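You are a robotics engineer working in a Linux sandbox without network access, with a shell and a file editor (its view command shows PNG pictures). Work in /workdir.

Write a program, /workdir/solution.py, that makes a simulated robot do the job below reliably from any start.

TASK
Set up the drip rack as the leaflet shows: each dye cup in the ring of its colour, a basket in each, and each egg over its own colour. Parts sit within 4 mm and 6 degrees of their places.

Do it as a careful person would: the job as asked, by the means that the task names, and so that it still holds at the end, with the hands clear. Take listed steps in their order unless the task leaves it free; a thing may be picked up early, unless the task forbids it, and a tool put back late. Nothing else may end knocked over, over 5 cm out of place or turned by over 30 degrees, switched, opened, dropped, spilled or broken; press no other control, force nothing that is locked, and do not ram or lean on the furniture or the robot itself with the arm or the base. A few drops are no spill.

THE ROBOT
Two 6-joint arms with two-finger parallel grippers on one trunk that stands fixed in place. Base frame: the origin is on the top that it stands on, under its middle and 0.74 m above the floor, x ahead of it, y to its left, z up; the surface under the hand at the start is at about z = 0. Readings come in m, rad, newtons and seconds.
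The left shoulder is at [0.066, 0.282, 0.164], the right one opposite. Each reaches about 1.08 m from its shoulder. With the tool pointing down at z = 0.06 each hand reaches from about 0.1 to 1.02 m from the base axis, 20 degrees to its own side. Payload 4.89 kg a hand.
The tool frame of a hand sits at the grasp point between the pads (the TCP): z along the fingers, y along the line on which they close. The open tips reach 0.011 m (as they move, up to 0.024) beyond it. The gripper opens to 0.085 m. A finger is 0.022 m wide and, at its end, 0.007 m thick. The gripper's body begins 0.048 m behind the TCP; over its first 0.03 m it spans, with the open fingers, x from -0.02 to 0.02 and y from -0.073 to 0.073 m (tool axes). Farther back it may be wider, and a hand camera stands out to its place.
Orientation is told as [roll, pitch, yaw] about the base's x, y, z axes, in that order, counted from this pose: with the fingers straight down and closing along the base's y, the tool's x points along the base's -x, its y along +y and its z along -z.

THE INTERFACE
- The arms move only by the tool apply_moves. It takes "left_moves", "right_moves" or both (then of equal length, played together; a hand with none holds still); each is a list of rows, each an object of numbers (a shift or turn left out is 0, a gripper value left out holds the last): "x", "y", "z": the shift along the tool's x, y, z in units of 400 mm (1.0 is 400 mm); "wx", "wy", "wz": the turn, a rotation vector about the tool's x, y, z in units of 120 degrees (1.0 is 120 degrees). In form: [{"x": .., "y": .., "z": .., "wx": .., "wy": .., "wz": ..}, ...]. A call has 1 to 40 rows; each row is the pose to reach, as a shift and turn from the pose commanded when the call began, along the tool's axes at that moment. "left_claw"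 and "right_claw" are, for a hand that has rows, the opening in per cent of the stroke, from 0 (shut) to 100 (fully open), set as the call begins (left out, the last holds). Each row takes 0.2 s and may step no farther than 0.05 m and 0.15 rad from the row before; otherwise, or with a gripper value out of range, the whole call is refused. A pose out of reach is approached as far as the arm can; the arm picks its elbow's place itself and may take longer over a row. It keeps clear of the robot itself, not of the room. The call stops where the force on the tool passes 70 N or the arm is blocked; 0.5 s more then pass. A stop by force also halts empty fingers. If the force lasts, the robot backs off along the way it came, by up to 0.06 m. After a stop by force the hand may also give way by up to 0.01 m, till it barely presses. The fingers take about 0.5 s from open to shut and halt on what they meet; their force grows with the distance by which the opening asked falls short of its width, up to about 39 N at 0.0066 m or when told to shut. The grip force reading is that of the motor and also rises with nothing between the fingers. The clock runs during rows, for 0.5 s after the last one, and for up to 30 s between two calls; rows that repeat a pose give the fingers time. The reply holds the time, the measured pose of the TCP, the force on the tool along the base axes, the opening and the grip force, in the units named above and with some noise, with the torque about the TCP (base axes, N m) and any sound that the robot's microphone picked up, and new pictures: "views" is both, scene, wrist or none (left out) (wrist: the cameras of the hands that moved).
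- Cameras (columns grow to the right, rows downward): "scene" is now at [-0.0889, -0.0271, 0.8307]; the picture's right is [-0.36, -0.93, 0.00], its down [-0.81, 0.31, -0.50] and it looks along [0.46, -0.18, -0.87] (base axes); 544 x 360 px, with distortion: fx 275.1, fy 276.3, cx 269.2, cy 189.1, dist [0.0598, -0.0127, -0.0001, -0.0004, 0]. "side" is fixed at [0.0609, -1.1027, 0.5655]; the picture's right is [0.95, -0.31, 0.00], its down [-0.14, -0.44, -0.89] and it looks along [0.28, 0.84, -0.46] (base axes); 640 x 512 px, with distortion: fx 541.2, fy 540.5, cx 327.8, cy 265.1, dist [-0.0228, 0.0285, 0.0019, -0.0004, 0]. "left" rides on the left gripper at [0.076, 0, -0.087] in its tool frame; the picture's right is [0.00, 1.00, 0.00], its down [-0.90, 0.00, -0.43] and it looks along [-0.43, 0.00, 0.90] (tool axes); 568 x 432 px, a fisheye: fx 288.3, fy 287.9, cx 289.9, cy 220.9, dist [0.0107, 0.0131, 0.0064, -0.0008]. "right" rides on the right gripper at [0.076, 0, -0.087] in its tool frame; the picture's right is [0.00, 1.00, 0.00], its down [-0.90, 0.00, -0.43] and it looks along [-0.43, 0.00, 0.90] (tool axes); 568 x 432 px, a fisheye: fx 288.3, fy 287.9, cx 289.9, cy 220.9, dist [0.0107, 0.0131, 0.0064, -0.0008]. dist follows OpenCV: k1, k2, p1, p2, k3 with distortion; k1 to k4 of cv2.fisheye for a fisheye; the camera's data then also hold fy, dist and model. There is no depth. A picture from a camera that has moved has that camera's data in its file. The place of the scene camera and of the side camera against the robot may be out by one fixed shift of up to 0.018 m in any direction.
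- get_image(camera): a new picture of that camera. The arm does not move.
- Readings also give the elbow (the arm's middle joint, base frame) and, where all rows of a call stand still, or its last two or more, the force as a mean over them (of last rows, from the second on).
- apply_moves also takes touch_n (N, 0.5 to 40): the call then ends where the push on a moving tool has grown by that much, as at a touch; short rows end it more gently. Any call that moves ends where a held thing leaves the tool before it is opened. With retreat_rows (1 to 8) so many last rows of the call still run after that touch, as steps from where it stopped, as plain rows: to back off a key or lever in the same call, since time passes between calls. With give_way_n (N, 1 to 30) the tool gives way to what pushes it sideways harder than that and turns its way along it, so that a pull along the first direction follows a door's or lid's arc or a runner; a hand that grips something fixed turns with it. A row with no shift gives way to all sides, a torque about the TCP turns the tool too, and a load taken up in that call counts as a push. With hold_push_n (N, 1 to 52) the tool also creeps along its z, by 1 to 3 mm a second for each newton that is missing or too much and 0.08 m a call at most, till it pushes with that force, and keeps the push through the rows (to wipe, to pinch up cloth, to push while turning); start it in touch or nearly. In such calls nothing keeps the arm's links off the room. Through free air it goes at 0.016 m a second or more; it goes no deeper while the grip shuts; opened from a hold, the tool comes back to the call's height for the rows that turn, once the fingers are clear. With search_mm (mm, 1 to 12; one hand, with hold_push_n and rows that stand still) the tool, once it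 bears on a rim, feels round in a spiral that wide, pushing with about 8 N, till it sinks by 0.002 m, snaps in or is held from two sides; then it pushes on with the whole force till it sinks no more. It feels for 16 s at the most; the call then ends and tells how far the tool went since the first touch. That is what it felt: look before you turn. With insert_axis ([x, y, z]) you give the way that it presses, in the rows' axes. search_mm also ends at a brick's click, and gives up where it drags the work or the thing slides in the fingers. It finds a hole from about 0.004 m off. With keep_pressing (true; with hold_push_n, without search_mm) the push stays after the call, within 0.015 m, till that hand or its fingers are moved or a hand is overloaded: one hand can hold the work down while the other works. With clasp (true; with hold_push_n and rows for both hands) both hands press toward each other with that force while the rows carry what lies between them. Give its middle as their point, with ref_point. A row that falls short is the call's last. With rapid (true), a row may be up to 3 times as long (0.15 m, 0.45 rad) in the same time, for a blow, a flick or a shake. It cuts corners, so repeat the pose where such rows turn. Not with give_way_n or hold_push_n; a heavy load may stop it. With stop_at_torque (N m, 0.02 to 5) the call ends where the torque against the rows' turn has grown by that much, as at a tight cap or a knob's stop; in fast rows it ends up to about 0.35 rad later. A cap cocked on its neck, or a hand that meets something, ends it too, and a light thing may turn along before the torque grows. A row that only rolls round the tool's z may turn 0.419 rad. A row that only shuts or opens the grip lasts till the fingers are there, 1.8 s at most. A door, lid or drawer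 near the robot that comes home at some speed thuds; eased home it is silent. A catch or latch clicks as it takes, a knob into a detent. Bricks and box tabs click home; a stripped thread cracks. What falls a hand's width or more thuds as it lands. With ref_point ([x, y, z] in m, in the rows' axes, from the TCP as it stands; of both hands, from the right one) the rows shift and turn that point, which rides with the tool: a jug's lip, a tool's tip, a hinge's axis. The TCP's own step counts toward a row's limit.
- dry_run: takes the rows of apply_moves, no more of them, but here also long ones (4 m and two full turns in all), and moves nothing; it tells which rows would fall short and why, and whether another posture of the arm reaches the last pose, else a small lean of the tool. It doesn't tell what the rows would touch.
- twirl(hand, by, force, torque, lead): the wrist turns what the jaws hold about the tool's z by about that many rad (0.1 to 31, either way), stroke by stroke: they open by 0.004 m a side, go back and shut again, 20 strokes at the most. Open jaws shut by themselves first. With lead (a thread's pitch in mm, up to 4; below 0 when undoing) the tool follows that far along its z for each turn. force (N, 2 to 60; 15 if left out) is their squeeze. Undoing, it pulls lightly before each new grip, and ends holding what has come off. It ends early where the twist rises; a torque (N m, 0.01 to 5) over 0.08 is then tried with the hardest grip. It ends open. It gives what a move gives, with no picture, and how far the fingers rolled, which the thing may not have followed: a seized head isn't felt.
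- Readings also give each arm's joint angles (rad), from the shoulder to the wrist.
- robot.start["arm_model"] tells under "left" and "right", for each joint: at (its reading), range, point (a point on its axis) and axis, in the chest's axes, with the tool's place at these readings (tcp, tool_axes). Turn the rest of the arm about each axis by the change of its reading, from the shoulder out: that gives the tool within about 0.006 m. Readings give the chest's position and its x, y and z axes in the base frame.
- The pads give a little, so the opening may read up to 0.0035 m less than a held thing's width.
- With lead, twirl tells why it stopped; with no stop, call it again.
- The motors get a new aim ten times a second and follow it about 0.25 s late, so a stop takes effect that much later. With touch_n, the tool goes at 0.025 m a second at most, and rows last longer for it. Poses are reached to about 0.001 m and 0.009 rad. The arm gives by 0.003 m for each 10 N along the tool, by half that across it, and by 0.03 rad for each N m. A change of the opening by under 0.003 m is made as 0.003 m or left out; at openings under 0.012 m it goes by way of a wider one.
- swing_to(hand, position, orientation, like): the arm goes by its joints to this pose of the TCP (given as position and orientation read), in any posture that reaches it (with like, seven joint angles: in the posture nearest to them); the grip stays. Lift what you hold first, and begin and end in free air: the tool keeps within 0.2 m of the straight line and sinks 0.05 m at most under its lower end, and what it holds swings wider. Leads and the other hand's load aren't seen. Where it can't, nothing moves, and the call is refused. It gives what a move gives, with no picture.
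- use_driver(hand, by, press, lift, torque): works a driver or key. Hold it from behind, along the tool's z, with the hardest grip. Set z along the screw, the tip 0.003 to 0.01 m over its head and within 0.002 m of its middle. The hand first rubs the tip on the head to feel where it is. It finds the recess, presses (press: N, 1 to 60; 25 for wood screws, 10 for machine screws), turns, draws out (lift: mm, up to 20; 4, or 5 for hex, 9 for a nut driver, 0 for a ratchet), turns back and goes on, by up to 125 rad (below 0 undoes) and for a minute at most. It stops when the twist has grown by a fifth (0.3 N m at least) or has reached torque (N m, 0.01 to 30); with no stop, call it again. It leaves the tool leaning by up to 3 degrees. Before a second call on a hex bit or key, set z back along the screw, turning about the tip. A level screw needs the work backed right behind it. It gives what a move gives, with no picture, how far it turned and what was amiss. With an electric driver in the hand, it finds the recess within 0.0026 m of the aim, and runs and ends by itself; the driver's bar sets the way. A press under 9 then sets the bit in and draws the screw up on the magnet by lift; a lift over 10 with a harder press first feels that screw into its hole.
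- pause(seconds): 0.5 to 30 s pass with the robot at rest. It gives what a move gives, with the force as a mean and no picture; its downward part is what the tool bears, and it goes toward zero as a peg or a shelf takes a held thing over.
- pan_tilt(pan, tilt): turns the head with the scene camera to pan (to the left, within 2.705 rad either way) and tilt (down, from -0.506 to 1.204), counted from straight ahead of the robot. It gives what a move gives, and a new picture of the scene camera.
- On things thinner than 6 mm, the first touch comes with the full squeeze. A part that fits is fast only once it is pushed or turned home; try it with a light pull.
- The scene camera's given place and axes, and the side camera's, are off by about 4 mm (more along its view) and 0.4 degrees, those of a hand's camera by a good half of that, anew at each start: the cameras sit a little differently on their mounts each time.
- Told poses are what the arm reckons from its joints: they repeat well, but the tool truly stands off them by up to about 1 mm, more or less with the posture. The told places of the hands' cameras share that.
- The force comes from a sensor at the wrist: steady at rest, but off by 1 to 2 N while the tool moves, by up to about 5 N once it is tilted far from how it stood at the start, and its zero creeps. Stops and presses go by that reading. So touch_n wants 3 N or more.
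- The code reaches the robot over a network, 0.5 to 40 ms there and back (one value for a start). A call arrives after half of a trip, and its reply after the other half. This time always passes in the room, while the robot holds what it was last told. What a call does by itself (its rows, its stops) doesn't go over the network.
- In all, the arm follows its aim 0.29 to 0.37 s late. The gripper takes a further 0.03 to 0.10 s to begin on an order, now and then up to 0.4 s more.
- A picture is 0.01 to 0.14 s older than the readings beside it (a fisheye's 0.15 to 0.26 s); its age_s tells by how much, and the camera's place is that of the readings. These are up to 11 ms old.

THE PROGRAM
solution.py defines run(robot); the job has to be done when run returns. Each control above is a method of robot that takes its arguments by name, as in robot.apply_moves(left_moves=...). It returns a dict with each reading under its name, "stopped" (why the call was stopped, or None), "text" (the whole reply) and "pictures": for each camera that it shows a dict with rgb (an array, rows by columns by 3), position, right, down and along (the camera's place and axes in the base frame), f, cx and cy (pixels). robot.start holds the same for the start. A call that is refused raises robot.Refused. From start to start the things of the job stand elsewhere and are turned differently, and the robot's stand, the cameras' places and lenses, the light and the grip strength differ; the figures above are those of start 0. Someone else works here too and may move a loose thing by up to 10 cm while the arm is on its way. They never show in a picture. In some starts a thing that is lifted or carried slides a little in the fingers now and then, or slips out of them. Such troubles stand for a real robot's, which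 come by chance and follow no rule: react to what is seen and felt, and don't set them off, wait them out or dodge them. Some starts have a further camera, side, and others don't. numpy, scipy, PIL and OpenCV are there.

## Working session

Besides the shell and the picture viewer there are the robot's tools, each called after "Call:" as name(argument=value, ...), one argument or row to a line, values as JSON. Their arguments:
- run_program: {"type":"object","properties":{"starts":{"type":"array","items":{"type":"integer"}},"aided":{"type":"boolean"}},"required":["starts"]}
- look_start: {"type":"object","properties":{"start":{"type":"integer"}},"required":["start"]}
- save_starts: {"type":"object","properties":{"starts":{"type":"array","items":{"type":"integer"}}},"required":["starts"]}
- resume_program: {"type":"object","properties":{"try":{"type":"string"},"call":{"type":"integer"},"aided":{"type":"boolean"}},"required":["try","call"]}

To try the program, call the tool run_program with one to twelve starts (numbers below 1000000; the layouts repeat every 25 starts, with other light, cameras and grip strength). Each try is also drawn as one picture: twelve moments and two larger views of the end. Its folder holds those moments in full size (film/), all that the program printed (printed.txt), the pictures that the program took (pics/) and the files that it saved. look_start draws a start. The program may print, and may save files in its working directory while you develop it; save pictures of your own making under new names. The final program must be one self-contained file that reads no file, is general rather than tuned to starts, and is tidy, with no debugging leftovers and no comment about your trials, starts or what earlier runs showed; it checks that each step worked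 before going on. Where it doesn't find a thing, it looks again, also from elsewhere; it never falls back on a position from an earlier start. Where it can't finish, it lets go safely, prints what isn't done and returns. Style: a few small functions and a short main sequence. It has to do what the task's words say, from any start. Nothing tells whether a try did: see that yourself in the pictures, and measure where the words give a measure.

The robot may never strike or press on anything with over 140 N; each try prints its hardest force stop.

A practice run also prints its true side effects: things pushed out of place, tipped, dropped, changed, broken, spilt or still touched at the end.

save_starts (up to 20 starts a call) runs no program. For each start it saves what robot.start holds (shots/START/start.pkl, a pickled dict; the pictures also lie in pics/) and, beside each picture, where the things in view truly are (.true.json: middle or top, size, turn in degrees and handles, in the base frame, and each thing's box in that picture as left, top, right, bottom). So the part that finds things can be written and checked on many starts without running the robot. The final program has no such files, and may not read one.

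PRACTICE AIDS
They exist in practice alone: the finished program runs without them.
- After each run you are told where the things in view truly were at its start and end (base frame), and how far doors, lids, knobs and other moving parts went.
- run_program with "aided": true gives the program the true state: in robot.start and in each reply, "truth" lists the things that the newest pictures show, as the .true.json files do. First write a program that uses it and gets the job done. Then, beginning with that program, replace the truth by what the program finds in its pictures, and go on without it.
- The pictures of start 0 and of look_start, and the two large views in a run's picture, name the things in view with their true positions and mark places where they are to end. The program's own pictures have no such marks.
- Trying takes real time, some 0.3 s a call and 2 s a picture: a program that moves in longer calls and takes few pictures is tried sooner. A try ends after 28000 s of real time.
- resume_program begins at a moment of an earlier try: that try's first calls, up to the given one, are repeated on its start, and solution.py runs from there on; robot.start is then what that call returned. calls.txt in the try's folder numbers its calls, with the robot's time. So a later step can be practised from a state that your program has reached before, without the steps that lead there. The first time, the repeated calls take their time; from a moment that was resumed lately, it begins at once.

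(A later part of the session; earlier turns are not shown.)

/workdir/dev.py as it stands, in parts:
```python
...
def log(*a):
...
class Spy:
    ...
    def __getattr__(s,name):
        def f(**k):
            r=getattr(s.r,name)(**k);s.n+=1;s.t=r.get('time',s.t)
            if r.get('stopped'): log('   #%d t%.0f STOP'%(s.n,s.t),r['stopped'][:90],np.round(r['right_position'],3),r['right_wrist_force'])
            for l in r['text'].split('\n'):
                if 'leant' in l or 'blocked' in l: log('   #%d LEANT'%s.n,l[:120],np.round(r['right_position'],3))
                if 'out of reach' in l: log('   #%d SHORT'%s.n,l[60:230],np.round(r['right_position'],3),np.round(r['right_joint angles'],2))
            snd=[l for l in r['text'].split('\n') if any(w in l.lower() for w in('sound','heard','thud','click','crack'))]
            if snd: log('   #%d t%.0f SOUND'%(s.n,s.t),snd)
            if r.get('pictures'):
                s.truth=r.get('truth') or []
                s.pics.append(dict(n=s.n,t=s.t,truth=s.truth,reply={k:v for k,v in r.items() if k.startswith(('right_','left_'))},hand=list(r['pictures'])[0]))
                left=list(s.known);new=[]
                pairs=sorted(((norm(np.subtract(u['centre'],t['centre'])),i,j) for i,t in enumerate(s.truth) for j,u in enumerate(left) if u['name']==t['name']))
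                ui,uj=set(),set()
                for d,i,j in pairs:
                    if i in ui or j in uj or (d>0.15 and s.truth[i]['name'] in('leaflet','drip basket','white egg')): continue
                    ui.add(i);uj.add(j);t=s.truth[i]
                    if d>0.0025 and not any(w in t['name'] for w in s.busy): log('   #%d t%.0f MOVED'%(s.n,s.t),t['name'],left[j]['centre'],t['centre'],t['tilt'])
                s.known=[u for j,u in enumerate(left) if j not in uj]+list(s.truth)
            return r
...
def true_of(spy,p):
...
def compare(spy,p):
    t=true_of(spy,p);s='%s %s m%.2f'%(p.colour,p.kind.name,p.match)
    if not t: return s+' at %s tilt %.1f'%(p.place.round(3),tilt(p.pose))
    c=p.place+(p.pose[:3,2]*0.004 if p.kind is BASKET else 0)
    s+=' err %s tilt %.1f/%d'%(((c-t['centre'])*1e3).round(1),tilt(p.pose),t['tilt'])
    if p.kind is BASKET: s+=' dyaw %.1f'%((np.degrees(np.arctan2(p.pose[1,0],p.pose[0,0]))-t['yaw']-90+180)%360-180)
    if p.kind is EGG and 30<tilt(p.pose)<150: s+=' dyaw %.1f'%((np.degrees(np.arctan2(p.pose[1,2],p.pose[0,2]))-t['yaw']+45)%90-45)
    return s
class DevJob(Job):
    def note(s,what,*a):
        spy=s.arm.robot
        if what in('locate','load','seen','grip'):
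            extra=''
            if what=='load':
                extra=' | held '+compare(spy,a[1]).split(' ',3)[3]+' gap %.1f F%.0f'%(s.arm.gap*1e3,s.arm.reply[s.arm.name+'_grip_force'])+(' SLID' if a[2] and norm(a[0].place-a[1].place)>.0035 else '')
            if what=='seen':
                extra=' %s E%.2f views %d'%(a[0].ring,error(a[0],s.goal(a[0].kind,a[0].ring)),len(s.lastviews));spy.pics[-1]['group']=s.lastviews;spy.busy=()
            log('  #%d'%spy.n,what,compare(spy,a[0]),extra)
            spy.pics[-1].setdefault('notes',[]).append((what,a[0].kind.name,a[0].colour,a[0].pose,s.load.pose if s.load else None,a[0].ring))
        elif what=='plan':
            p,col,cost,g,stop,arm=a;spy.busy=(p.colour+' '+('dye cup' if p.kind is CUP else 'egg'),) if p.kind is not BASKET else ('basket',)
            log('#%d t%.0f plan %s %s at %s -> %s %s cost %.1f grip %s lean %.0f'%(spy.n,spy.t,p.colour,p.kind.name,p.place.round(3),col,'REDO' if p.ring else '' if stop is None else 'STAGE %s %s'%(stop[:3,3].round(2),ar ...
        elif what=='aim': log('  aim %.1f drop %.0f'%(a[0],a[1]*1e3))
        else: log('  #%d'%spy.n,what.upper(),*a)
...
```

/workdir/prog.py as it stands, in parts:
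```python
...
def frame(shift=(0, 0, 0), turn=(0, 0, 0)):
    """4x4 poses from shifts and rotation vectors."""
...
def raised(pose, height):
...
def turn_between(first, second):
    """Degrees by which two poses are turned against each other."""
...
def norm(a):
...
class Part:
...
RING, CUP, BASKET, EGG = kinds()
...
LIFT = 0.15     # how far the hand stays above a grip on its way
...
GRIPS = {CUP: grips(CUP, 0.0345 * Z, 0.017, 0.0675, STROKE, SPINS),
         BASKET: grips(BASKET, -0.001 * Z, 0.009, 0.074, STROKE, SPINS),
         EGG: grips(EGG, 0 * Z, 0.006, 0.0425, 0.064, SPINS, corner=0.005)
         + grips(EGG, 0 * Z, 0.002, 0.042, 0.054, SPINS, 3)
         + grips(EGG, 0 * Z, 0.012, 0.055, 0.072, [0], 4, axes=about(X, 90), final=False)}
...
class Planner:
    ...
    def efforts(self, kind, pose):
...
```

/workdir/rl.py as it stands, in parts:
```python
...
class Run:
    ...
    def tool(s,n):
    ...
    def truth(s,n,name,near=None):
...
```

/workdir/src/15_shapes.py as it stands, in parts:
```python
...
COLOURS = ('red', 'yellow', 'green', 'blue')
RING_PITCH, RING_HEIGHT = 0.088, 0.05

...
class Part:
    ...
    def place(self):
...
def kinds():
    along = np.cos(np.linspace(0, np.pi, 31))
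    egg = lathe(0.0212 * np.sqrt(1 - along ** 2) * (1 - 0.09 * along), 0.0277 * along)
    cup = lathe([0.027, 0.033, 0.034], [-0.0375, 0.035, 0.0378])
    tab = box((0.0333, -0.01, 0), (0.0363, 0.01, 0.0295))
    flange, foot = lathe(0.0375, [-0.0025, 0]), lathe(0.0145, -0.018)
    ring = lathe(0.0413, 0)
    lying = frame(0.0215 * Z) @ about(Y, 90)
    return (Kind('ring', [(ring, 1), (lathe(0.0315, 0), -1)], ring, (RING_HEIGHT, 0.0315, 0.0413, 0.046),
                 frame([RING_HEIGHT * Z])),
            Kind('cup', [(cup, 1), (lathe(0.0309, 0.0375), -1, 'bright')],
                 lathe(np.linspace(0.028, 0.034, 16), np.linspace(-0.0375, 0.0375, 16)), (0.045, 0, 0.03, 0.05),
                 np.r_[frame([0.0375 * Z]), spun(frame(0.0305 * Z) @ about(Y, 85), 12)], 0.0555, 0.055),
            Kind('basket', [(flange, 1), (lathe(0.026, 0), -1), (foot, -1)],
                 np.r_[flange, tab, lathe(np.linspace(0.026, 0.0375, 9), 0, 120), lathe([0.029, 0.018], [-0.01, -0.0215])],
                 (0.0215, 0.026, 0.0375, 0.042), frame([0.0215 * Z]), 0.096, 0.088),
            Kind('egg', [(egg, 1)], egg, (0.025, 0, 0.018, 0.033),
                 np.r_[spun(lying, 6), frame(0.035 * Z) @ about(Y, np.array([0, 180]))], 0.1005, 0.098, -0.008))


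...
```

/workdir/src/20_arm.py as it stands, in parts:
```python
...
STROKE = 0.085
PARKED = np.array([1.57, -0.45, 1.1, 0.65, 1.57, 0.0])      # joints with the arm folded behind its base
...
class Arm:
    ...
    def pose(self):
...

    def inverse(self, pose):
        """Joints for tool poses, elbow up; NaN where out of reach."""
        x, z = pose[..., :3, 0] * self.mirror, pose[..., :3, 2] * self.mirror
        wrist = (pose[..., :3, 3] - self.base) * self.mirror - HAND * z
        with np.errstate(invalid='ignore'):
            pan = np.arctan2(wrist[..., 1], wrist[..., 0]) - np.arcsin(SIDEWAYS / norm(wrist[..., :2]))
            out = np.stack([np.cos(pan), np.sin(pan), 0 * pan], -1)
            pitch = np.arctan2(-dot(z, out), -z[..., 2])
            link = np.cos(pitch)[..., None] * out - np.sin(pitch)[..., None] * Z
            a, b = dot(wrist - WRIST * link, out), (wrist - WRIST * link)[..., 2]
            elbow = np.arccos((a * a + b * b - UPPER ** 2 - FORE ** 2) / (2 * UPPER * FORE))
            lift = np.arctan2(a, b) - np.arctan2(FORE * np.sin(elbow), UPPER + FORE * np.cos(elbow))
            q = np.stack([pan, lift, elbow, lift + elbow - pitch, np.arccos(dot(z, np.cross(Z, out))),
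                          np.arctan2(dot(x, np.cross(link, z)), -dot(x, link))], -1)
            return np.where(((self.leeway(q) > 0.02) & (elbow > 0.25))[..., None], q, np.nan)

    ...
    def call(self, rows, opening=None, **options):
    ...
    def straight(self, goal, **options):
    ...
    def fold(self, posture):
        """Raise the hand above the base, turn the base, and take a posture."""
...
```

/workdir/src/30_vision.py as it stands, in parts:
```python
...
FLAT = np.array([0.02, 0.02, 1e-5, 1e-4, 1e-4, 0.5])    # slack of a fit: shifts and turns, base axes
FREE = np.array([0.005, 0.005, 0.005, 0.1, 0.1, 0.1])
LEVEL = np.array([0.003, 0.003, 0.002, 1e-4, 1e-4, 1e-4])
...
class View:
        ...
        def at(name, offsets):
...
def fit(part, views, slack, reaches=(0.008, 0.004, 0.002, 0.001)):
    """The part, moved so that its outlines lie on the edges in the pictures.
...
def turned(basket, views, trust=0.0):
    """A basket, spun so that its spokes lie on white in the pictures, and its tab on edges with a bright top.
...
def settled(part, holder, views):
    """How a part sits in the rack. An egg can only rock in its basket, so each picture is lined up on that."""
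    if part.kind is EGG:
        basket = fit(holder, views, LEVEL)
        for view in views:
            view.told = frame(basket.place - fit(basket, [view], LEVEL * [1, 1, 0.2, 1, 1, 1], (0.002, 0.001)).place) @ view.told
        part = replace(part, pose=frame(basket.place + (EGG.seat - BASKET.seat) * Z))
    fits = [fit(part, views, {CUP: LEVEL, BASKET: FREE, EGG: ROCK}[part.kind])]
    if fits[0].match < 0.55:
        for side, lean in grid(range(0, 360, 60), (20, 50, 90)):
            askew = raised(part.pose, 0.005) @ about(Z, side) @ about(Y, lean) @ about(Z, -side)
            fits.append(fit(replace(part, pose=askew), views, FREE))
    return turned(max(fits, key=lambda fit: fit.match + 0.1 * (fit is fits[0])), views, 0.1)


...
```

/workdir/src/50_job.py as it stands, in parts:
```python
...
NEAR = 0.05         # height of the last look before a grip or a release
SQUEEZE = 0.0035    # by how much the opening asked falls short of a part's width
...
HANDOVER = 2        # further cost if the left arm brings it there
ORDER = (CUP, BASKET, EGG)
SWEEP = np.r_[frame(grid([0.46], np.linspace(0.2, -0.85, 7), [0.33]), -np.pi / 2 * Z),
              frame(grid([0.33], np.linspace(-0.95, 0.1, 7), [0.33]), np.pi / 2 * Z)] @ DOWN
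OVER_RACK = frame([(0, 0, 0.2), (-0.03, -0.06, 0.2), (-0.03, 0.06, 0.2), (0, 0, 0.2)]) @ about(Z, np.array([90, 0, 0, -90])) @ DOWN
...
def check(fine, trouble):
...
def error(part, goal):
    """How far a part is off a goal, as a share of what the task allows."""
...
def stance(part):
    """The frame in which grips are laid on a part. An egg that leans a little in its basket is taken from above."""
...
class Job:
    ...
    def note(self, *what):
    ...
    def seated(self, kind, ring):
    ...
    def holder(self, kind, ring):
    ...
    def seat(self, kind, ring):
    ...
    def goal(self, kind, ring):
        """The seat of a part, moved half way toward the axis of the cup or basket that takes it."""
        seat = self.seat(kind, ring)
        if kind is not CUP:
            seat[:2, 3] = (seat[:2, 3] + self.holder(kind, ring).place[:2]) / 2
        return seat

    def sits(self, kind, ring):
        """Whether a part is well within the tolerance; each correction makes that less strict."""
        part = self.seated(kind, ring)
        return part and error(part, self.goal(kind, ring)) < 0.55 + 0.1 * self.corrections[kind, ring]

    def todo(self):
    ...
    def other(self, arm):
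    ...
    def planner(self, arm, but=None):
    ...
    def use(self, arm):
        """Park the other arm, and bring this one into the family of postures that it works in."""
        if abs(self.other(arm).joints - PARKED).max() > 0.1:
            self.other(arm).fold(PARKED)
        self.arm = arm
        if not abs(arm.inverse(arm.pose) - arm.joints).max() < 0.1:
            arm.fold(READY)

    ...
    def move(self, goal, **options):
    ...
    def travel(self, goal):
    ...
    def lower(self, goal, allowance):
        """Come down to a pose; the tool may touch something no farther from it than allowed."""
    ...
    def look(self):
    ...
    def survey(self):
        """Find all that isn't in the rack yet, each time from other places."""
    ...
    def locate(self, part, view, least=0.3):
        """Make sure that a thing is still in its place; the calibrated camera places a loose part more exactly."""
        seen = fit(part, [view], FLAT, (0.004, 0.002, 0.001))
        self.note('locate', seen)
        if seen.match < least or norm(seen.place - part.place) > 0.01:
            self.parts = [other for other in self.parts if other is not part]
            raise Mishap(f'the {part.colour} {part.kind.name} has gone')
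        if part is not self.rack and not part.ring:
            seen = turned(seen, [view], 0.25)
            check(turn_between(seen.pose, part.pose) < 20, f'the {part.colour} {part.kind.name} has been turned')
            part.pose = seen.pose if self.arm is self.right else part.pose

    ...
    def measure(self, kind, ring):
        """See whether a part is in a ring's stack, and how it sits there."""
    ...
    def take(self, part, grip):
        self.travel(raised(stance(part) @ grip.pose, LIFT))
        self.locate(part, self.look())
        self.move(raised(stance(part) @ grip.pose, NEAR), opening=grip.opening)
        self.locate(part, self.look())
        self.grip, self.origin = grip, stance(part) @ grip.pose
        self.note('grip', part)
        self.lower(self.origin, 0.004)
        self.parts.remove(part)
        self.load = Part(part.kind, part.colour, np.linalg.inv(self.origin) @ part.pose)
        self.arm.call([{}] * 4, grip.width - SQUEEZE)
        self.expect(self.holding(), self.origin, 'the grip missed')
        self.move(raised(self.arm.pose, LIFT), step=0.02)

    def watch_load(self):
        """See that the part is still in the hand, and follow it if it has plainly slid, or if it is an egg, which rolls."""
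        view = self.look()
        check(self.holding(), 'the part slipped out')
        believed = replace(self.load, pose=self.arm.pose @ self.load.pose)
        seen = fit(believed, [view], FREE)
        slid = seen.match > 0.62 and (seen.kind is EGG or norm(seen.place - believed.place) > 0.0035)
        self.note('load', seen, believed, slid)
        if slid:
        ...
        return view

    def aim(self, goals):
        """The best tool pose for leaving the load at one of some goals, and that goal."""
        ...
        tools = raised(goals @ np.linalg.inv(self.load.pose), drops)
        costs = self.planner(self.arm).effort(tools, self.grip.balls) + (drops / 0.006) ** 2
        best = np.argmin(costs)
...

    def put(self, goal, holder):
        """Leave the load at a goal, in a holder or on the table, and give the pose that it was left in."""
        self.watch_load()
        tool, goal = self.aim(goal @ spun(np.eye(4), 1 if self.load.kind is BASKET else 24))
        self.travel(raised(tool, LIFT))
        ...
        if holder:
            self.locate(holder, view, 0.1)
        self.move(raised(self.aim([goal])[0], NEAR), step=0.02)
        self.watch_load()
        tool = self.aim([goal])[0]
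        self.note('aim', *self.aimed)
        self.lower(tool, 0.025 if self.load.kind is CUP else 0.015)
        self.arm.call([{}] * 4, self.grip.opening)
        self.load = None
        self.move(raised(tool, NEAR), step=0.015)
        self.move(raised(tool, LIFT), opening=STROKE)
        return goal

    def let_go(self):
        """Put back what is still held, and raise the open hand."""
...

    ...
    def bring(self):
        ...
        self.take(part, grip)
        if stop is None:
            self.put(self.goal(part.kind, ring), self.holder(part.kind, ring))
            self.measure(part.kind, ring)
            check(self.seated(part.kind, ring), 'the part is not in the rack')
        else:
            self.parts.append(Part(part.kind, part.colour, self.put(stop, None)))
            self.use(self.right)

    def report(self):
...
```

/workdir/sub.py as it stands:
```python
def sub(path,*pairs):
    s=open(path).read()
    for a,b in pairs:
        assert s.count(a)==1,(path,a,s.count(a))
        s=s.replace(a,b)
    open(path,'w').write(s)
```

```bash
cd /workdir && cat > t37.py <<'E'
from rl import *
np.set_printoptions(suppress=True,linewidth=150,precision=2)
K={'cup':CUP,'egg':EGG,'basket':BASKET};R=[];Q=[]
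for name in ('015_start1','015_start9','015_start10','015_start12','015_start14','017_start2','017_start10','017_start16'):
    r=Run(name);N=[(n,x[0],Part(K[x[1]],x[2],x[3],ring=x[5]),x[4]) for n,P in r.P.items() for x in P.get('notes',[]) if x[1]!='rack']
    g=None;loads=[]
    for n,w,p,load in N:
        if w=='grip': g=p;loads=[];gn=n
        if w=='load' and p.kind is BASKET:
            if not loads:
                R.append(np.r_[(r.tool(n)@load-g.pose)[:3,3]*1e3-[0,0,150],(r.tool(gn)@load-g.pose)[:3,3]*1e3-[0,0,50]])
            loads.append(n);last=(n,p,load)
        if w=='seen' and p.kind is BASKET and loads:
            n0,q,load=last;T=r.tool(n0);t=r.truth(n0,'drip basket',q.place);b=(T@load)[:3,3]
            Q.append(np.r_[int(name[9:]),(T[:3,:3].T@(b+[0,0,.004]-t['centre']))*1e3,(T[:3,:3].T@(b-q.place))*1e3,q.match])
R=np.array(R);print(R.mean(0),R.std(0),abs(R).max(0));Q=np.array(Q)
for s in np.unique(Q[:,0]): print(Q[Q[:,0]==s])
E
python t37.py
```

```text
[ 0.01  0.08 -0.25 -0.1   0.06  0.06] [0.4  0.48 0.33 0.7  0.53 0.33] [1.07 1.15 1.08 1.5  1.48 0.86]
[[ 1.   -0.14  0.01  1.2  -1.68 -0.32  1.92  0.  ]
 [ 1.   -1.17  0.55 -0.29 -1.45 -1.56  1.29  0.  ]
 [ 1.    0.77  0.38  0.1   0.38 -0.72 -1.02  0.  ]
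 [ 1.   -1.02 -0.   -0.19 -1.43 -1.62  1.02  0.  ]]
[[ 2.   -2.68  0.4   0.2  -1.65  0.5   1.65  0.  ]
 [ 2.    0.02  0.46 -2.19  0.62  0.88 -0.63  0.  ]
 [ 2.   -0.23  0.23  0.01 -0.22 -1.    1.16  0.  ]
 [ 2.   -1.64  0.5   0.25  1.17  0.91 -2.37  0.  ]
 [ 2.    0.95 -0.47 -1.2  -0.55 -0.06  0.41  0.  ]
 [ 2.   -0.9  -0.41 -0.9   0.07  0.62  0.56  0.  ]
 [ 2.   -0.77  0.28  1.36 -1.39  1.16  3.63  0.  ]]
[[ 9.   -1.59 -0.21  1.15 -2.66 -0.78  1.81  0.  ]
 [ 9.    1.63  0.21 -1.6  -0.1  -0.21 -0.88  0.  ]
 [ 9.   -1.96  0.33  1.93  1.05  1.55 -0.32  0.  ]
 [ 9.   -2.29 -0.26  1.88 -3.8  -0.74  4.03  0.  ]
 [ 9.   -0.9   0.21  0.55 -0.31 -0.63 -0.6   0.  ]]
[[10.   -1.19  0.05  0.6  -0.71  0.94  1.58  0.  ]
 [10.    0.45 -0.01  0.21  0.73  0.56  2.74  0.  ]
 [10.   -1.92  0.5   0.51 -1.87  0.92  2.14  0.  ]
 [10.   -1.27 -0.07 -0.55 -3.53  0.04  0.9   0.  ]
 [10.   -2.53  0.08 -1.39 -1.09 -0.34  0.17  0.  ]
 [10.   -1.49  0.21  0.   -3.46 -0.97  1.16  0.  ]
 [10.   -1.34  0.32 -1.79 -0.17 -0.3  -0.3   0.  ]
 [10.   -1.17  0.09 -0.6  -0.45 -0.56  1.21  0.  ]
 [10.   -2.19  0.09  0.1  -3.42  0.49  1.54  0.  ]
 [10.   -0.97 -0.26 -0.38 -1.55  0.51  2.38  0.  ]]
[[12.    0.26  0.38  0.27 -1.2  -1.21  1.98  0.  ]
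 [12.    0.59  0.41  0.67 -0.68 -0.95  1.97  0.  ]
 [12.   -1.98 -0.07  1.7   0.89 -0.2   0.35  0.  ]
 [12.    0.99 -0.13 -0.6  -0.7   0.02  0.28  0.  ]
 [12.    1.26  0.08  0.9  -0.48 -0.75  1.96  0.  ]]
[[14.   -0.82 -0.6   0.74 -1.24 -1.42  2.17  0.  ]
 [14.   -0.46 -0.06 -0.23 -0.08  0.57  1.37  0.  ]
 [14.   -0.71  0.29  0.3  -0.51  0.55  0.83  0.  ]
 [14.   -1.57  0.84  0.31 -1.21 -0.92  2.33  0.  ]
 [14.    0.6  -0.63 -0.69 -0.02 -1.37  1.25  0.  ]]
[[16.   -0.48  0.07  0.    0.22  1.19  0.59  0.  ]
 [16.   -1.05 -0.7   0.3  -1.63  1.3   0.99  0.  ]
 [16.    1.06 -0.08  0.72 -0.89 -0.58  1.29  0.  ]
 [16.   -2.46 -0.71  1.86  1.1  -1.41 -1.17  0.  ]
 [16.   -0.27  0.08  0.2  -0.1  -0.79  2.14  0.  ]]
```

```bash
cd /workdir && awk '/^#161 /,/^#2[3-9][0-9] .*plan/' runs/017_start2/log.txt | cut -c1-170 | head -32; sed -n '183,194p' runs/017_start2/calls.txt; awk '/^#515 t/,/^#5[4-9][0-9] .*plan/' runs/017_start16/log.txt | cut -c1-170 | head -12
```

```text
#161 t341 plan blue cup at [0.639 0.183 0.038] -> blue STAGE [0.25 0.12 0.04] left cost 6.0 grip (0.0675, 0, 0) lean 0
  #168 locate blue cup m0.53 err [ 1.9  0.3 -0.5] tilt 0.0/0 
  #170 locate blue cup m0.39 err [ 1.   0.3 -0.5] tilt 0.0/0 
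  #170 grip blue cup m0.74 err [ 1.1  1.  -0.5] tilt 0.0/0 
  #175 load blue cup m0.50 err [1.6 3.  0.1] tilt 2.2/0  | held err [ 1.2  1.2 -0.3] tilt 0.2/0 gap 67.1 F17
  #177 load blue cup m0.56 err [ 1.  -1.6 -3.3] tilt 0.4/0  | held err [0.5 0.7 0. ] tilt 0.1/0 gap 67.1 F17
  #179 load blue cup m0.52 err [ 1.2 -1.6 -3.2] tilt 0.4/0  | held err [ 0.6  0.5 -0.3] tilt 0.1/0 gap 67.1 F17
  aim 0.0 drop 0
   #181 t387 STOP stopped in row 9 (left hand): the force on the tool changed by as much as was asked; the c [-0.074 -0.268  0.617] [-0.1, 0.5, 0.9]
#189 t399 plan blue cup at [0.25  0.12  0.038] -> blue  cost 0.0 grip (0.0675, 0, 0) lean 0
  #189 NOTRAVEL something is in the way [0.25 0.12 0.22]
  #189 MISHAP something is in the way
#222 survey 106s rack 0.93: bc0.70 re0.92 ye0.73 ge0.88 be0.81 wb0.87 wb0.85 wb0.85 wb0.83
#222 t458 plan blue cup at [0.251 0.12  0.038] -> blue  cost 0.3 grip (0.0675, -15, 0) lean 15
  #224 locate blue cup m0.71 err [ 0.6  0.4 -0.5] tilt 0.0/0 
  #226 locate blue cup m0.64 err [ 0.4  0.7 -0.5] tilt 0.0/0 
  #226 grip blue cup m0.70 err [ 0.4  0.7 -0.5] tilt 0.0/0 
  #231 load blue cup m0.52 err [1.4 0.3 0.6] tilt 1.9/0  | held err [-0.9  0.7  0.4] tilt 0.4/0 gap 67.1 F16
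  #233 load blue cup m0.56 err [ 0.8  0.8 -0.1] tilt 0.7/1  | held err [ 0.2  0.7 -0.3] tilt 0.3/1 gap 67.1 F16
  #233 locate  rack m0.21 err [  1.1   1.  -25. ] tilt 0.0/0 
  #235 load blue cup m0.56 err [ 0.8  0.3 -0.1] tilt 0.6/1  | held err [0.1 0.2 0.1] tilt 0.3/1 gap 67.1 F16
  aim 0.1 drop 0
  #249 seen blue cup m0.71 err [0.9 1.2 0.4] tilt 0.0/0  blue E0.39 views 4
#249 t518 plan white basket at [ 0.585 -0.425  0.022] -> red  cost 1.2 grip (0.074, 0, 75) lean 0
183 390.6 s apply_moves
184 391.9 s apply_moves
185 393.4 s swing_to
186 394.9 s swing_to
187 396.6 s swing_to
188 398.3 s swing_to
189 399.2 s swing_to
190 401.3 s apply_moves
191 402.2 s apply_moves
192 403.3 s apply_moves
193 407.7 s apply_moves
194 412.0 s apply_moves
#515 t1092 plan blue egg at [ 0.332 -0.021  0.021] -> blue STAGE [0.16 0.12 0.02] right cost 35.5 grip (0.042, -90, 0) lean 15
  #517 locate blue egg m0.97 err [-1.7 -0.4  0.5] tilt 90.0/90 dyaw -0.0 
  #519 locate blue egg m0.94 err [-1.5 -0.3  0.5] tilt 90.0/90 dyaw -0.8 
  #519 grip blue egg m0.90 err [-1.5 -0.3  0.5] tilt 90.0/90 dyaw -0.8 
  #524 load blue egg m0.89 err [-1.6  0.  -0.3] tilt 87.8/90 dyaw 22.0  | held err [-0.7  0.3  0.2] tilt 90.1/90 dyaw 21.8 gap 41.6 F12
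  #526 load blue egg m0.81 err [-0.9 -0.4 -0. ] tilt 90.4/92 dyaw 9.9  | held err [ 0.1 -1.1  0.8] tilt 90.1/92 dyaw 9.1 gap 41.6 F12
  #528 load blue egg m0.71 err [-0.3 -0.5 -1.8] tilt 92.9/92 dyaw 11.1  | held err [-0.7 -0.9 -0.7] tilt 90.0/92 dyaw 8.3 gap 41.6 F12
  aim 0.0 drop 0
#533 t1124 plan blue egg at [0.16  0.12  0.022] -> blue  cost 4.5 grip (0.0425, 45, 0) lean 45
  #536 locate blue egg m0.88 err [-2.3  0.2  0.5] tilt 90.0/90 dyaw 0.0 
  #538 locate blue egg m0.74 err [-3.1  0.5  0.5] tilt 90.0/90 dyaw -0.6 
  #538 grip blue egg m0.00 err [-3.1  0.5  0.5] tilt 90.0/90 dyaw -0.6 
```

```bash
cd /workdir && for k in "  rack" " cup" " basket" " egg"; do echo "locate$k:"; cat runs/01[457]*/log.txt | grep -E "locate [a-z]*$k m" | sed -E 's/.* m([0-9.]+) .*/\1/' | sort -n | head -14 | tr '\n' ' '; cat runs/01[457]*/log.txt | grep -cE "locate [a-z]*$k m"; done; cat runs/01[457]*/log.txt | grep -E "locate  ?rack m" | sed -E 's/.* m([0-9.]+) .*/\1/' | sort -n | head -20 | tr '\n' ' '; echo; for k in cup basket egg; do cat runs/01[457]*/log.txt | grep -E "seen [a-z]* $k m" | sed -E 's/.* m([0-9.]+) .*/\1/' | sort -n | head -12 | tr '\n' ' '; echo; done; grep -h -B1 -E "MISHAP" runs/01[57]*/log.txt | grep -v -E "no room|plan.*inf|^--" | cut -c1-120 | head -40
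```

```text
locate  rack:
0
locate cup:
0.02 0.04 0.24 0.25 0.28 0.29 0.30 0.31 0.32 0.32 0.33 0.36 0.36 0.36 223
locate basket:
0.07 0.07 0.09 0.09 0.27 0.33 0.33 0.34 0.37 0.38 0.49 0.50 0.51 0.51 241
locate egg:
0.42 0.46 0.47 0.48 0.48 0.50 0.51 0.52 0.53 0.53 0.53 0.54 0.54 0.54 286
0.18 0.19 0.21 0.21 0.23 0.26 0.36 0.38 0.38 0.38 0.39 0.39 0.39 0.40 0.40 0.41 0.41 0.42 0.42 0.42 
0.07 0.18 0.19 0.21 0.43 0.44 0.46 0.46 0.47 0.49 0.49 0.49 
0.60 0.61 0.63 0.63 0.66 0.66 0.67 0.67 0.68 0.68 0.68 0.68 
0.65 0.65 0.67 0.67 0.67 0.68 0.69 0.69 0.69 0.69 0.70 0.70 
  #164 seen blue cup m0.66 err [-0.9  0.6 -0.1] tilt 0.0/0  blue E0.20 views 4
  #164 MISHAP a part is not in sight
  #283 locate white basket m0.71 err [-0.6  0.4 -0.5] tilt 0.0/0 dyaw -0.0 
  #283 MISHAP the white basket has been turned
  #131 grip blue cup m0.67 err [-0.3 -2.  -0.5] tilt 0.0/0 
  #133 MISHAP something is in the way
  #170 grip blue cup m0.69 err [ 0.3 -1.7 -0.5] tilt 0.0/0 
  #172 MISHAP something is in the way
  #364 locate white basket m0.09 err [27.6 -9.8 -0.5] tilt 0.0/0 dyaw 17.0 
  #364 MISHAP the white basket has gone
  #232 locate white basket m0.07 err [ 28.8 -47.3  -0.5] tilt 0.0/0 dyaw 0.0 
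  #232 MISHAP the white basket has gone
  #132 grip blue cup m0.66 err [ 1.2  1.1 -0.5] tilt 0.0/0 
  #134 MISHAP something is in the way
  #170 grip blue cup m0.70 err [ 1.3  1.1 -0.5] tilt 0.0/0 
  #172 MISHAP something is in the way
  #208 grip blue cup m0.73 err [ 1.   1.  -0.5] tilt 0.0/0 
  #210 MISHAP something is in the way
  #246 grip blue cup m0.63 err [ 1.4  1.1 -0.5] tilt 0.0/0 
  #248 MISHAP something is in the way
  #285 grip blue cup m0.72 err [ 1.5  0.7 -0.5] tilt 0.0/0 
  #287 MISHAP something is in the way
  #325 grip blue cup m0.73 err [ 1.1  1.  -0.5] tilt 0.0/0 
  #327 MISHAP something is in the way
  #364 grip blue cup m0.65 err [ 1.2  0.9 -0.5] tilt 0.0/0 
  #366 MISHAP something is in the way
  #402 grip blue cup m0.71 err [ 1.2  0.9 -0.5] tilt 0.0/0 
  #404 MISHAP something is in the way
  #441 grip blue cup m0.73 err [ 1.1  1.  -0.5] tilt 0.0/0 
  #443 MISHAP something is in the way
  #480 grip blue cup m0.62 err [ 1.1  1.  -0.5] tilt 0.0/0 
  #482 MISHAP something is in the way
  #518 grip blue cup m0.70 err [ 1.   1.  -0.5] tilt 0.0/0 
  #520 MISHAP something is in the way
  #557 grip blue cup m0.72 err [ 1.2  1.  -0.5] tilt 0.0/0 
  #559 MISHAP something is in the way
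  #102 locate blue cup m0.02 err [92.7 23.5 -0.5] tilt 0.0/0 
  #102 MISHAP the blue cup has gone
  #47 locate yellow cup m0.04 err [ 39.5 -35.2  -0.5] tilt 0.0/0 
  #47 MISHAP the yellow cup has gone
```

```bash
cd /workdir && grep -E "locate [a-z]* (cup|basket) m0\.(2|3[0-8])|seen [a-z]* cup m0\.[0-4]" runs/01[457]*/log.txt | cut -c6-130; awk '/^#13[0-9] t/,/^#2[0-9][0-9] t/' runs/015_start1/log.txt | grep -E "survey|MISHAP|plan" | cut -c1-140;  grep survey runs/015_start1/log.txt runs/017*/log.txt | cut -c6-200
```

```text
014_start1/log.txt:  #162 locate blue cup m0.32 err [-2.  -0.5 -1.3] tilt 0.0/0 
014_start10/log.txt:  #114 seen blue cup m0.44 err [ 1.3 -0.1 -0.9] tilt 0.0/0  blue E0.35 views 2
014_start10/log.txt:  #149 locate green cup m0.31 err [-1.4  0.8 -1.6] tilt 0.0/0 
014_start11/log.txt:  #68 locate green cup m0.38 err [-1.4  2.7 -0.5] tilt 0.0/0 
014_start11/log.txt:  #158 locate blue cup m0.37 err [ 3.   3.1 -0.5] tilt 0.0/0 
014_start11/log.txt:  #180 seen blue cup m0.46 err [ 0.9  1.1 -1.7] tilt 0.0/0  blue E0.50 views 2
014_start12/log.txt:  #129 locate blue cup m0.38 err [ 3.  -3.4 -0.5] tilt 0.0/0 
014_start12/log.txt:  #131 locate blue cup m0.29 err [ 2.6 -3.9 -0.5] tilt 0.0/0 
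014_start12/log.txt:  #166 locate blue cup m0.38 err [ 3.1 -3.5 -0.5] tilt 0.0/0 
014_start12/log.txt:  #168 locate blue cup m0.30 err [ 2.6 -3.3 -0.5] tilt 0.0/0 
014_start15/log.txt:  #98 seen yellow cup m0.49 err [-0.1 -1.1 -1.9] tilt 0.0/0  yellow E0.46 views 2
014_start15/log.txt:  #123 seen red cup m0.47 err [ 0.8 -0.9 -0.6] tilt 0.0/0  red E0.15 views 3
014_start2/log.txt:  #65 seen yellow cup m0.49 err [ 0.7  0.7 -1.1] tilt 0.0/0  yellow E0.38 views 2
014_start2/log.txt:  #88 seen red cup m0.46 err [ 0.4  1.2 -0.1] tilt 0.0/0  red E0.42 views 2
014_start9/log.txt:  #87 seen yellow cup m0.49 err [-1.  -0.2 -1.8] tilt 0.0/0  yellow E0.39 views 2
014_start9/log.txt:  #110 seen blue cup m0.43 err [-2.   0.1 -1.5] tilt 0.0/0  blue E0.32 views 2
015_start1/log.txt:  #50 seen red cup m0.18 err [ 254.1 -118.7   16.3] tilt 51.8/0  red E8.63 views 4
015_start1/log.txt:  #60 seen yellow cup m0.19 err [  17.  -293.4   17.4] tilt 79.0/0  yellow E13.17 views 4
015_start1/log.txt:  #70 seen green cup m0.07 err [2.239e+02 2.000e-01 1.810e+01] tilt 0.0/0  green E0.91 views 4
015_start1/log.txt:  #79 seen blue cup m0.21 err [-131.4 -423.1   18.6] tilt 29.4/0  blue E4.89 views 4
015_start1/log.txt:  #326 locate blue cup m0.28 err [-1.7  1.3 -0.1] tilt 0.0/0 
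015_start1/log.txt:  #472 locate white basket m0.34 err [-0.5  1.   0.9] tilt 0.6/0 dyaw 1.9 
015_start10/log.txt:  #249 locate green cup m0.36 err [ 1.1 -1.2  0.1] tilt 0.0/0 
015_start12/log.txt:  #245 locate yellow cup m0.25 err [-0.  -1.4  0.3] tilt 0.0/0 
015_start12/log.txt:  #272 locate blue cup m0.37 err [-0.7 -1.9  0.1] tilt 0.0/0 
015_start12/log.txt:  #585 locate white basket m0.33 err [-0.8 -2.   1.1] tilt 0.2/0 dyaw 1.0 
015_start14/log.txt:  #192 locate green cup m0.36 err [-0.7  0.3  0.3] tilt 0.0/0 
015_start14/log.txt:  #522 locate white basket m0.27 err [-0.7 -1.1  1.1] tilt 0.3/0 dyaw -0.0 
017_start10/log.txt:  #221 locate blue cup m0.32 err [ 1.7 -0.4  0.4] tilt 0.0/0 
017_start10/log.txt:  #276 locate yellow cup m0.24 err [ 0.7 -0.6  0.4] tilt 0.0/0 
017_start16/log.txt:  #231 locate blue cup m0.36 err [-1.5 -0.3  0. ] tilt 0.0/0 
017_start16/log.txt:  #259 locate red cup m0.33 err [-2.2 -1.7 -0.1] tilt 0.0/0 
017_start16/log.txt:  #545 locate white basket m0.38 err [-1.1 -0.5  0.8] tilt 0.3/0 dyaw -0.1 
017_start2/log.txt:  #526 locate white basket m0.33 err [ 1.9 -0.   1.1] tilt 0.0/0 dyaw 0.0 
017_start2/log.txt:  #674 locate white basket m0.37 err [1.8 0.3 1.1] tilt 0.1/0 dyaw 0.0 
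#136 t327 plan blue cup at [0.495 0.134 0.038] -> blue  cost 0.5 grip (0.0675, 15, 0) lean 15
  #164 MISHAP a part is not in sight
#196 survey 117s rack 0.93: rc0.76 re0.95 ye0.86 ge0.84 be0.87 wb0.88 wb0.87 wb0.85 wb0.82
#196 t441 plan red cup at [0.105 0.103 0.037] -> red  cost 0.3 grip (0.0675, -15, 0) lean 15
#224 t514 plan white basket at [ 0.492 -0.457  0.022] -> green  cost 1.1 grip (0.074, 0, 315) lean 0
015_start1/log.txt:#79 survey 461s rack 0.93: yc0.79 gc0.73 bc0.70 re0.94 ye0.73 ge0.77 be0.86 wb0.86 wb0.82 wb0.82 wb0.82
015_start1/log.txt:#196 survey 117s rack 0.93: rc0.76 re0.95 ye0.86 ge0.84 be0.87 wb0.88 wb0.87 wb0.85 wb0.82
015_start1/log.txt:#315 survey 66s rack 0.93: re0.96 ye0.75 ge0.69 be0.85 wb0.85 wb0.82
017_start10/log.txt:#41 survey 142s rack 0.92: rc0.74 yc0.76 gc0.71 bc0.74 re0.94 ye0.82 ge0.94 be0.86 wb0.88 wb0.87 wb0.86 wb0.81
017_start16/log.txt:#43 survey 137s rack 0.93: rc0.67 yc0.78 gc0.67 bc0.68 re0.84 ye0.78 ge0.83 be0.90 wb0.81 wb0.78 wb0.78 wb0.77
017_start16/log.txt:#135 survey 87s rack 0.93: rc0.75 bc0.60 re0.87 ye0.80 ge0.87 be0.90 wb0.89 wb0.89 wb0.86 wb0.79
017_start2/log.txt:#43 survey 139s rack 0.93: rc0.76 yc0.83 gc0.74 bc0.67 re0.90 ye0.81 ge0.87 be0.87 wb0.86 wb0.84 wb0.84 wb0.83
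017_start2/log.txt:#79 survey 91s rack 0.93: rc0.72 yc0.76 gc0.74 bc0.74 re0.91 ye0.81 ge0.88 be0.84 wb0.88 wb0.85 wb0.84 wb0.84
017_start2/log.txt:#222 survey 106s rack 0.93: bc0.70 re0.92 ye0.73 ge0.88 be0.81 wb0.87 wb0.85 wb0.85 wb0.83
```

```bash
cd /workdir && python - <<'E'
from sub import sub
sub('src/15_shapes.py',
("RING_PITCH, RING_HEIGHT = 0.088, 0.05","RING_PITCH, RING_HEIGHT = 0.088, 0.0497"),
("(0.0215, 0.026, 0.0375, 0.042), frame([0.0215 * Z]), 0.096, 0.088)","(0.0226, 0.026, 0.0375, 0.042), frame([0.0226 * Z]), 0.097, 0.088)"),
("[-0.01, -0.0215])]","[-0.01, -0.0226])]"))
sub('src/30_vision.py',
('''        basket = fit(holder, views, LEVEL)
        for view in views:
            view.told = frame(basket.place - fit(basket, [view], LEVEL * [1, 1, 0.2, 1, 1, 1], (0.002, 0.001)).place) @ view.told
        part = replace(part, pose=frame(basket.place + (EGG.seat - BASKET.seat) * Z))
''','''        holder.pose = fit(holder, views, LEVEL).pose
        for view in views:
            view.told = frame(holder.place - fit(holder, [view], LEVEL * [1, 1, 0.2, 1, 1, 1], (0.002, 0.001)).place) @ view.told
        part = replace(part, pose=frame(holder.place + (EGG.seat - BASKET.seat) * Z))
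'''))
sub('src/50_job.py',
('''ORDER = (CUP, BASKET, EGG)
''','''ORDER = (CUP, BASKET, EGG)
STRICTNESS = (0.6, 0.7, 0.8, 0.8, 0.9, 0.9, 1, 1, np.inf)       # share of the tolerance let pass after so many corrections
'''),
('''        """The seat of a part, moved half way toward the axis of the cup or basket that takes it."""''',
 '''        """The seat of a part; an egg follows the axis of its basket, and a basket that of its cup half way."""'''),
('''        if kind is not CUP:
            seat[:2, 3] = (seat[:2, 3] + self.holder(kind, ring).place[:2]) / 2
''','''        seat[:2, 3] += {CUP: 0, BASKET: 0.5, EGG: 1}[kind] * (self.holder(kind, ring).place - seat[:3, 3])[:2]
'''),
('''        """Whether a part is well within the tolerance; each correction makes that less strict."""
        part = self.seated(kind, ring)
        return part and error(part, self.goal(kind, ring)) < 0.55 + 0.1 * self.corrections[kind, ring]
''','''        """Whether a part is well within the tolerance. A basket that bears an egg is left alone."""
        part = self.seated(kind, ring)
        return part and (error(part, self.goal(kind, ring)) < STRICTNESS[self.corrections[kind, ring]]
                         or kind is BASKET and self.seated(EGG, ring))
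'''),
('''        if abs(self.other(arm).joints - PARKED).max() > 0.1:
            self.other(arm).fold(PARKED)
        self.arm = arm
        if not abs(arm.inverse(arm.pose) - arm.joints).max() < 0.1:
''','''        if not self.other(arm).at(PARKED):
            self.other(arm).fold(PARKED)
        self.arm = arm
        if arm.at(PARKED) or not arm.at(arm.inverse(arm.pose)):
'''),
('''seen = fit(part, [view], FLAT, (0.004, 0.002, 0.001))''','''seen = fit(part, [view], FLAT if self.arm is self.right else FREE, (0.004, 0.002, 0.001))'''),
('''        self.grip, self.origin = grip, stance(part) @ grip.pose
        self.note('grip', part)
        self.lower(self.origin, 0.004)
        self.parts.remove(part)
        self.load = Part(part.kind, part.colour, np.linalg.inv(self.origin) @ part.pose)
''','''        self.note('grip', part)
        self.lower(stance(part) @ grip.pose, 0.004)
        self.parts.remove(part)
        self.grip, self.origin = grip, self.arm.pose
        self.load = Part(part.kind, part.colour, np.linalg.inv(self.origin) @ part.pose)
        self.load.pose[1, 3] = 0
'''),
('''        self.move(raised(self.arm.pose, LIFT), step=0.02)

''','''
'''),
('''and follow it if it has plainly slid, or if it is an egg, which rolls."""''','''and follow it if it has plainly slid or turned."""'''),
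('''        slid = seen.match > 0.62 and (seen.kind is EGG or norm(seen.place - believed.place) > 0.0035)
''','''        turn = turn_between(seen.pose, believed.pose)
        slid = seen.match > 0.62 and (norm(seen.place - believed.place) > 0.0035 or turn > 4.5)
'''),
('(drops / 0.006) ** 2','(drops / 0.004) ** 2'),
('''    def put(self, goal, holder):
        """Leave the load at a goal, in a holder or on the table, and give the pose that it was left in."""
        self.watch_load()
''','''    def transfer(self, goal, holder):
        """Carry the load to just over a goal, in a holder or on the table; gives the goal in the spin chosen."""
        self.move(raised(self.arm.pose, LIFT), step=0.02)
        self.watch_load()
'''),
('''        self.move(raised(self.aim([goal])[0], NEAR), step=0.02)
        self.watch_load()
''','''        self.move(raised(self.aim([goal])[0], NEAR), step=0.02)
        return goal

    def put(self, goal):
        self.watch_load()
'''),
('''        self.move(raised(tool, LIFT), opening=STROKE)
        return goal
''','''        self.move(raised(tool, LIFT), opening=STROKE)
'''),
('''        if stop is None:
            self.put(self.goal(part.kind, ring), self.holder(part.kind, ring))
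            self.measure(part.kind, ring)
            check(self.seated(part.kind, ring), 'the part is not in the rack')
        else:
            self.parts.append(Part(part.kind, part.colour, self.put(stop, None)))
            self.use(self.right)
''','''        if stop is None:
            self.install(part, ring)
        else:
            stop = self.transfer(stop, None)
            self.put(stop)
            self.parts.append(Part(part.kind, part.colour, stop))
            self.use(self.right)
'''),
('''    def let_go(self):''','''    def install(self, part, ring):
        """Put the part just taken in the rack. One that is only set right keeps its spin, so that errors cancel."""
        goal = self.goal(part.kind, ring)
        if part.ring and turn_between(part.pose, goal) < 30:
            self.move(raised(self.arm.pose, NEAR), step=0.02)
        else:
            goal = self.transfer(goal, self.holder(part.kind, ring))
        self.put(goal)
        self.measure(part.kind, ring)
        check(self.seated(part.kind, ring), 'the part is not in the rack')

    def let_go(self):'''))
sub('src/20_arm.py',
('''    def inverse(self, pose):''','''    def at(self, posture):
        return abs(self.joints - posture).max() < 0.1

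    def inverse(self, pose):'''))
sub('dev.py',("(' SLID' if a[2] and norm(a[0].place-a[1].place)>.0035 else '')","(' SLID' if a[2] else '')"),("p.pose[:3,2]*0.004 if","p.pose[:3,2]*0.003 if"),
("np.round(r['right_position'],3),r['right_wrist_force'])","np.round(r[h+'_position'],3),r[h+'_wrist_force'])"),("s.n+=1;","s.n+=1;h='left' if 'left_moves' in k else 'right';"))
E
sh build.sh; cat > exp2.py <<'E'
"""practice only: drop baskets and cups on the table to learn how they come to rest"""
from dev import *
import dev
def main(robot):
    dev.OUT=open('log.txt','w');spy=Spy(robot);j=DevJob(spy);spy.busy=('cup','basket','egg')
    j.use(j.right);j.survey();rng=np.random.default_rng(1)
    for kind,times in((BASKET,5),(CUP,2)):
      for part in [p for p in j.parts if p.kind is kind]:
        for k in range(times):
            try:
                pl=j.planner(j.right,part);E=pl.efforts(kind,part.pose)+rng.uniform(0,1,len(GRIPS[kind]));g=GRIPS[kind][np.argmin(E)]
                if E.min()>12: break
                tool=part.pose@g.pose;j.travel(raised(tool,.1));j.lower(tool,.005);j.arm.call([{}]*3,g.width-SQUEEZE)
                h=rng.uniform(.04,.13);j.move(raised(tool,h));j.arm.call([{}]*3,g.width+.002);j.arm.call([{}]*2,STROKE);j.move(raised(tool,.2));j.look()
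                t=true_of(spy,part);log('DROP',kind.name,'h %.2f lean %d'%(h,g.group[1]),t and (t['centre'],t['tilt'],t['yaw'],'moved %.3f'%norm(t['centre']-part.place)))
                if not t or t['tilt']>3: break
                part.pose=frame((*t['centre'][:2],part.place[2]),np.radians(t['yaw']+90)*Z)
            except Mishap as e: log('MISHAP',e);j.arm.call([{}]*2,STROKE);j.arm.straight(raised(j.arm.pose,.1));break
    j.travel(SWEEP[3]);j.look();log('END',spy.n)
E
cat > solution.py <<'E'
import sys
sys.path.insert(0,'/workdir')
import exp2
def run(robot):
    exp2.main(robot)
E
python -c "import exp2"
```

```text
(no output)
```

Call:
run_program(
  starts=[6,20],
  aided=true,
)

```text
start 6: the program ran to its end; ended at 277 s after 147 calls; force stops 0; side effects: none; picture: runs/018_start6/film.png
truly, at the start (base frame, m): red dye cup middle [0.119, 0.06, 0.038], turned 110.0 degrees; drip basket middle [0.15, -0.234, 0.026], turned -71.0 degrees; red egg middle [0.263, -0.544, 0.021], turned 111.0 degrees; yellow dye cup middle [0.269, 0.023, 0.038], turned -1.0 degrees; drip basket middle [0.406, -0.468, 0.026], turned 169.0 degrees; yellow egg middle [0.18, -0.346, 0.021], turned 81.0 degrees; green dye cup middle [0.149, -0.079, 0.038], turned -156.0 degrees; drip basket middle [0.403, -0.586, 0.026], turned 28.0 degrees; green egg middle [0.294, -0.411, 0.021], turned -129.0 degrees; blue dye cup middle [0.513, 0.116, 0.038], turned -14.0 degrees; drip basket middle [0.563, -0.502, 0.026], turned 153.0 degrees; blue egg middle [0.358, 0.033, 0.021], turned -102.0 degrees; green pen holder middle [0.34, -0.755, 0.042], turned -90.0 degrees; leaflet middle [0.586, -0.92, 0.133], turned -90.0 degrees; striper base middle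 [0.306, -0.92, 0.059], turned -90.0 degrees; thumb nut middle [0.272, -0.76, 0.008], turned -90.0 degrees
truly, at the end (base frame, m): red dye cup middle [0.052, 0.11, 0.031], turned 60.0 degrees; drip basket middle [0.119, -0.313, 0.011], turned 29.0 degrees; red egg middle [0.263, -0.544, 0.021], turned 111.0 degrees; yellow dye cup middle [0.301, -0.039, 0.031], turned 62.0 degrees; drip basket middle [0.399, -0.4, 0.033], turned -173.0 degrees; yellow egg middle [0.18, -0.346, 0.021], turned 81.0 degrees; green dye cup middle [0.138, 0.024, 0.031], turned -176.0 degrees; drip basket middle [0.449, -0.665, 0.011], turned 34.0 degrees; green egg middle [0.294, -0.411, 0.021], turned -129.0 degrees; blue dye cup middle [0.516, 0.057, 0.031], turned 1.0 degrees; drip basket middle [0.56, -0.437, 0.032], turned 129.0 degrees; blue egg middle [0.443, 0.009, 0.022], turned 165.0 degrees; leaflet middle [0.592, -0.204, 0.133], turned -87.0 degrees; drip rack middle [0.417, -0.205, 0.025], turned -90.0 degrees; egg holder middle [0.272, -0.205, 0.007], turned -90.0 degrees

start 20: the program ran to its end; ended at 312 s after 166 calls; force stops 0; side effects: none; picture: runs/018_start20/film.png
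truly, at the start (base frame, m): red dye cup middle [0.352, -0.049, 0.038], turned -100.0 degrees; drip basket middle [0.213, -0.476, 0.026], turned -106.0 degrees; red egg middle [0.161, -0.236, 0.021], turned -107.0 degrees; yellow dye cup middle [0.256, 0.055, 0.038], turned -2.0 degrees; drip basket middle [0.116, -0.601, 0.026], turned 88.0 degrees; yellow egg middle [0.253, -0.029, 0.021], turned 23.0 degrees; green dye cup middle [0.186, -0.35, 0.038], turned 29.0 degrees; drip basket middle [0.292, -0.62, 0.026], turned 168.0 degrees; green egg middle [0.312, -0.408, 0.035], turned -93.0 degrees; blue dye cup middle [0.575, 0.068, 0.038], turned -27.0 degrees; drip basket middle [0.559, -0.557, 0.026], turned 115.0 degrees; blue egg middle [0.131, -0.044, 0.021], turned 94.0 degrees; drip rack middle [0.417, -0.305, 0.025], turned -90.0 degrees; leaflet middle [0.597, -0.247, 0.133], turned -94.0 degrees; egg holder middle [0.317, -0.306, 0.007], turned -93.0 degrees; clear cover middle [0.412, 0.18, 0.054], turned -90.0 degrees
truly, at the end (base frame, m): red dye cup middle [0.297, -0.094, 0.031], turned -57.0 degrees; drip basket middle [0.222, -0.477, 0.032], turned -105.0 degrees; red egg middle [0.161, -0.236, 0.021], turned -107.0 degrees; yellow dye cup middle [0.364, 0.015, 0.031], turned 51.0 degrees; drip basket middle [0.125, -0.622, 0.011], turned 111.0 degrees; yellow egg middle [0.253, -0.029, 0.021], turned 23.0 degrees; green dye cup middle [0.189, -0.371, 0.038], turned 2.0 degrees; drip basket middle [0.264, -0.534, 0.011], turned -126.0 degrees; green egg middle [0.312, -0.408, 0.035], turned -93.0 degrees; blue dye cup middle [0.545, 0.005, 0.032], turned -20.0 degrees; drip basket middle [0.647, -0.538, 0.011], turned 92.0 degrees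; blue egg middle [0.131, -0.044, 0.021], turned 94.0 degrees; leaflet middle [0.597, -0.247, 0.133], turned -94.0 degrees; drip rack middle [0.417, -0.305, 0.025], turned -90.0 degrees; egg holder middle [0.317, -0.306, 0.007], turned -93.0 degrees
```

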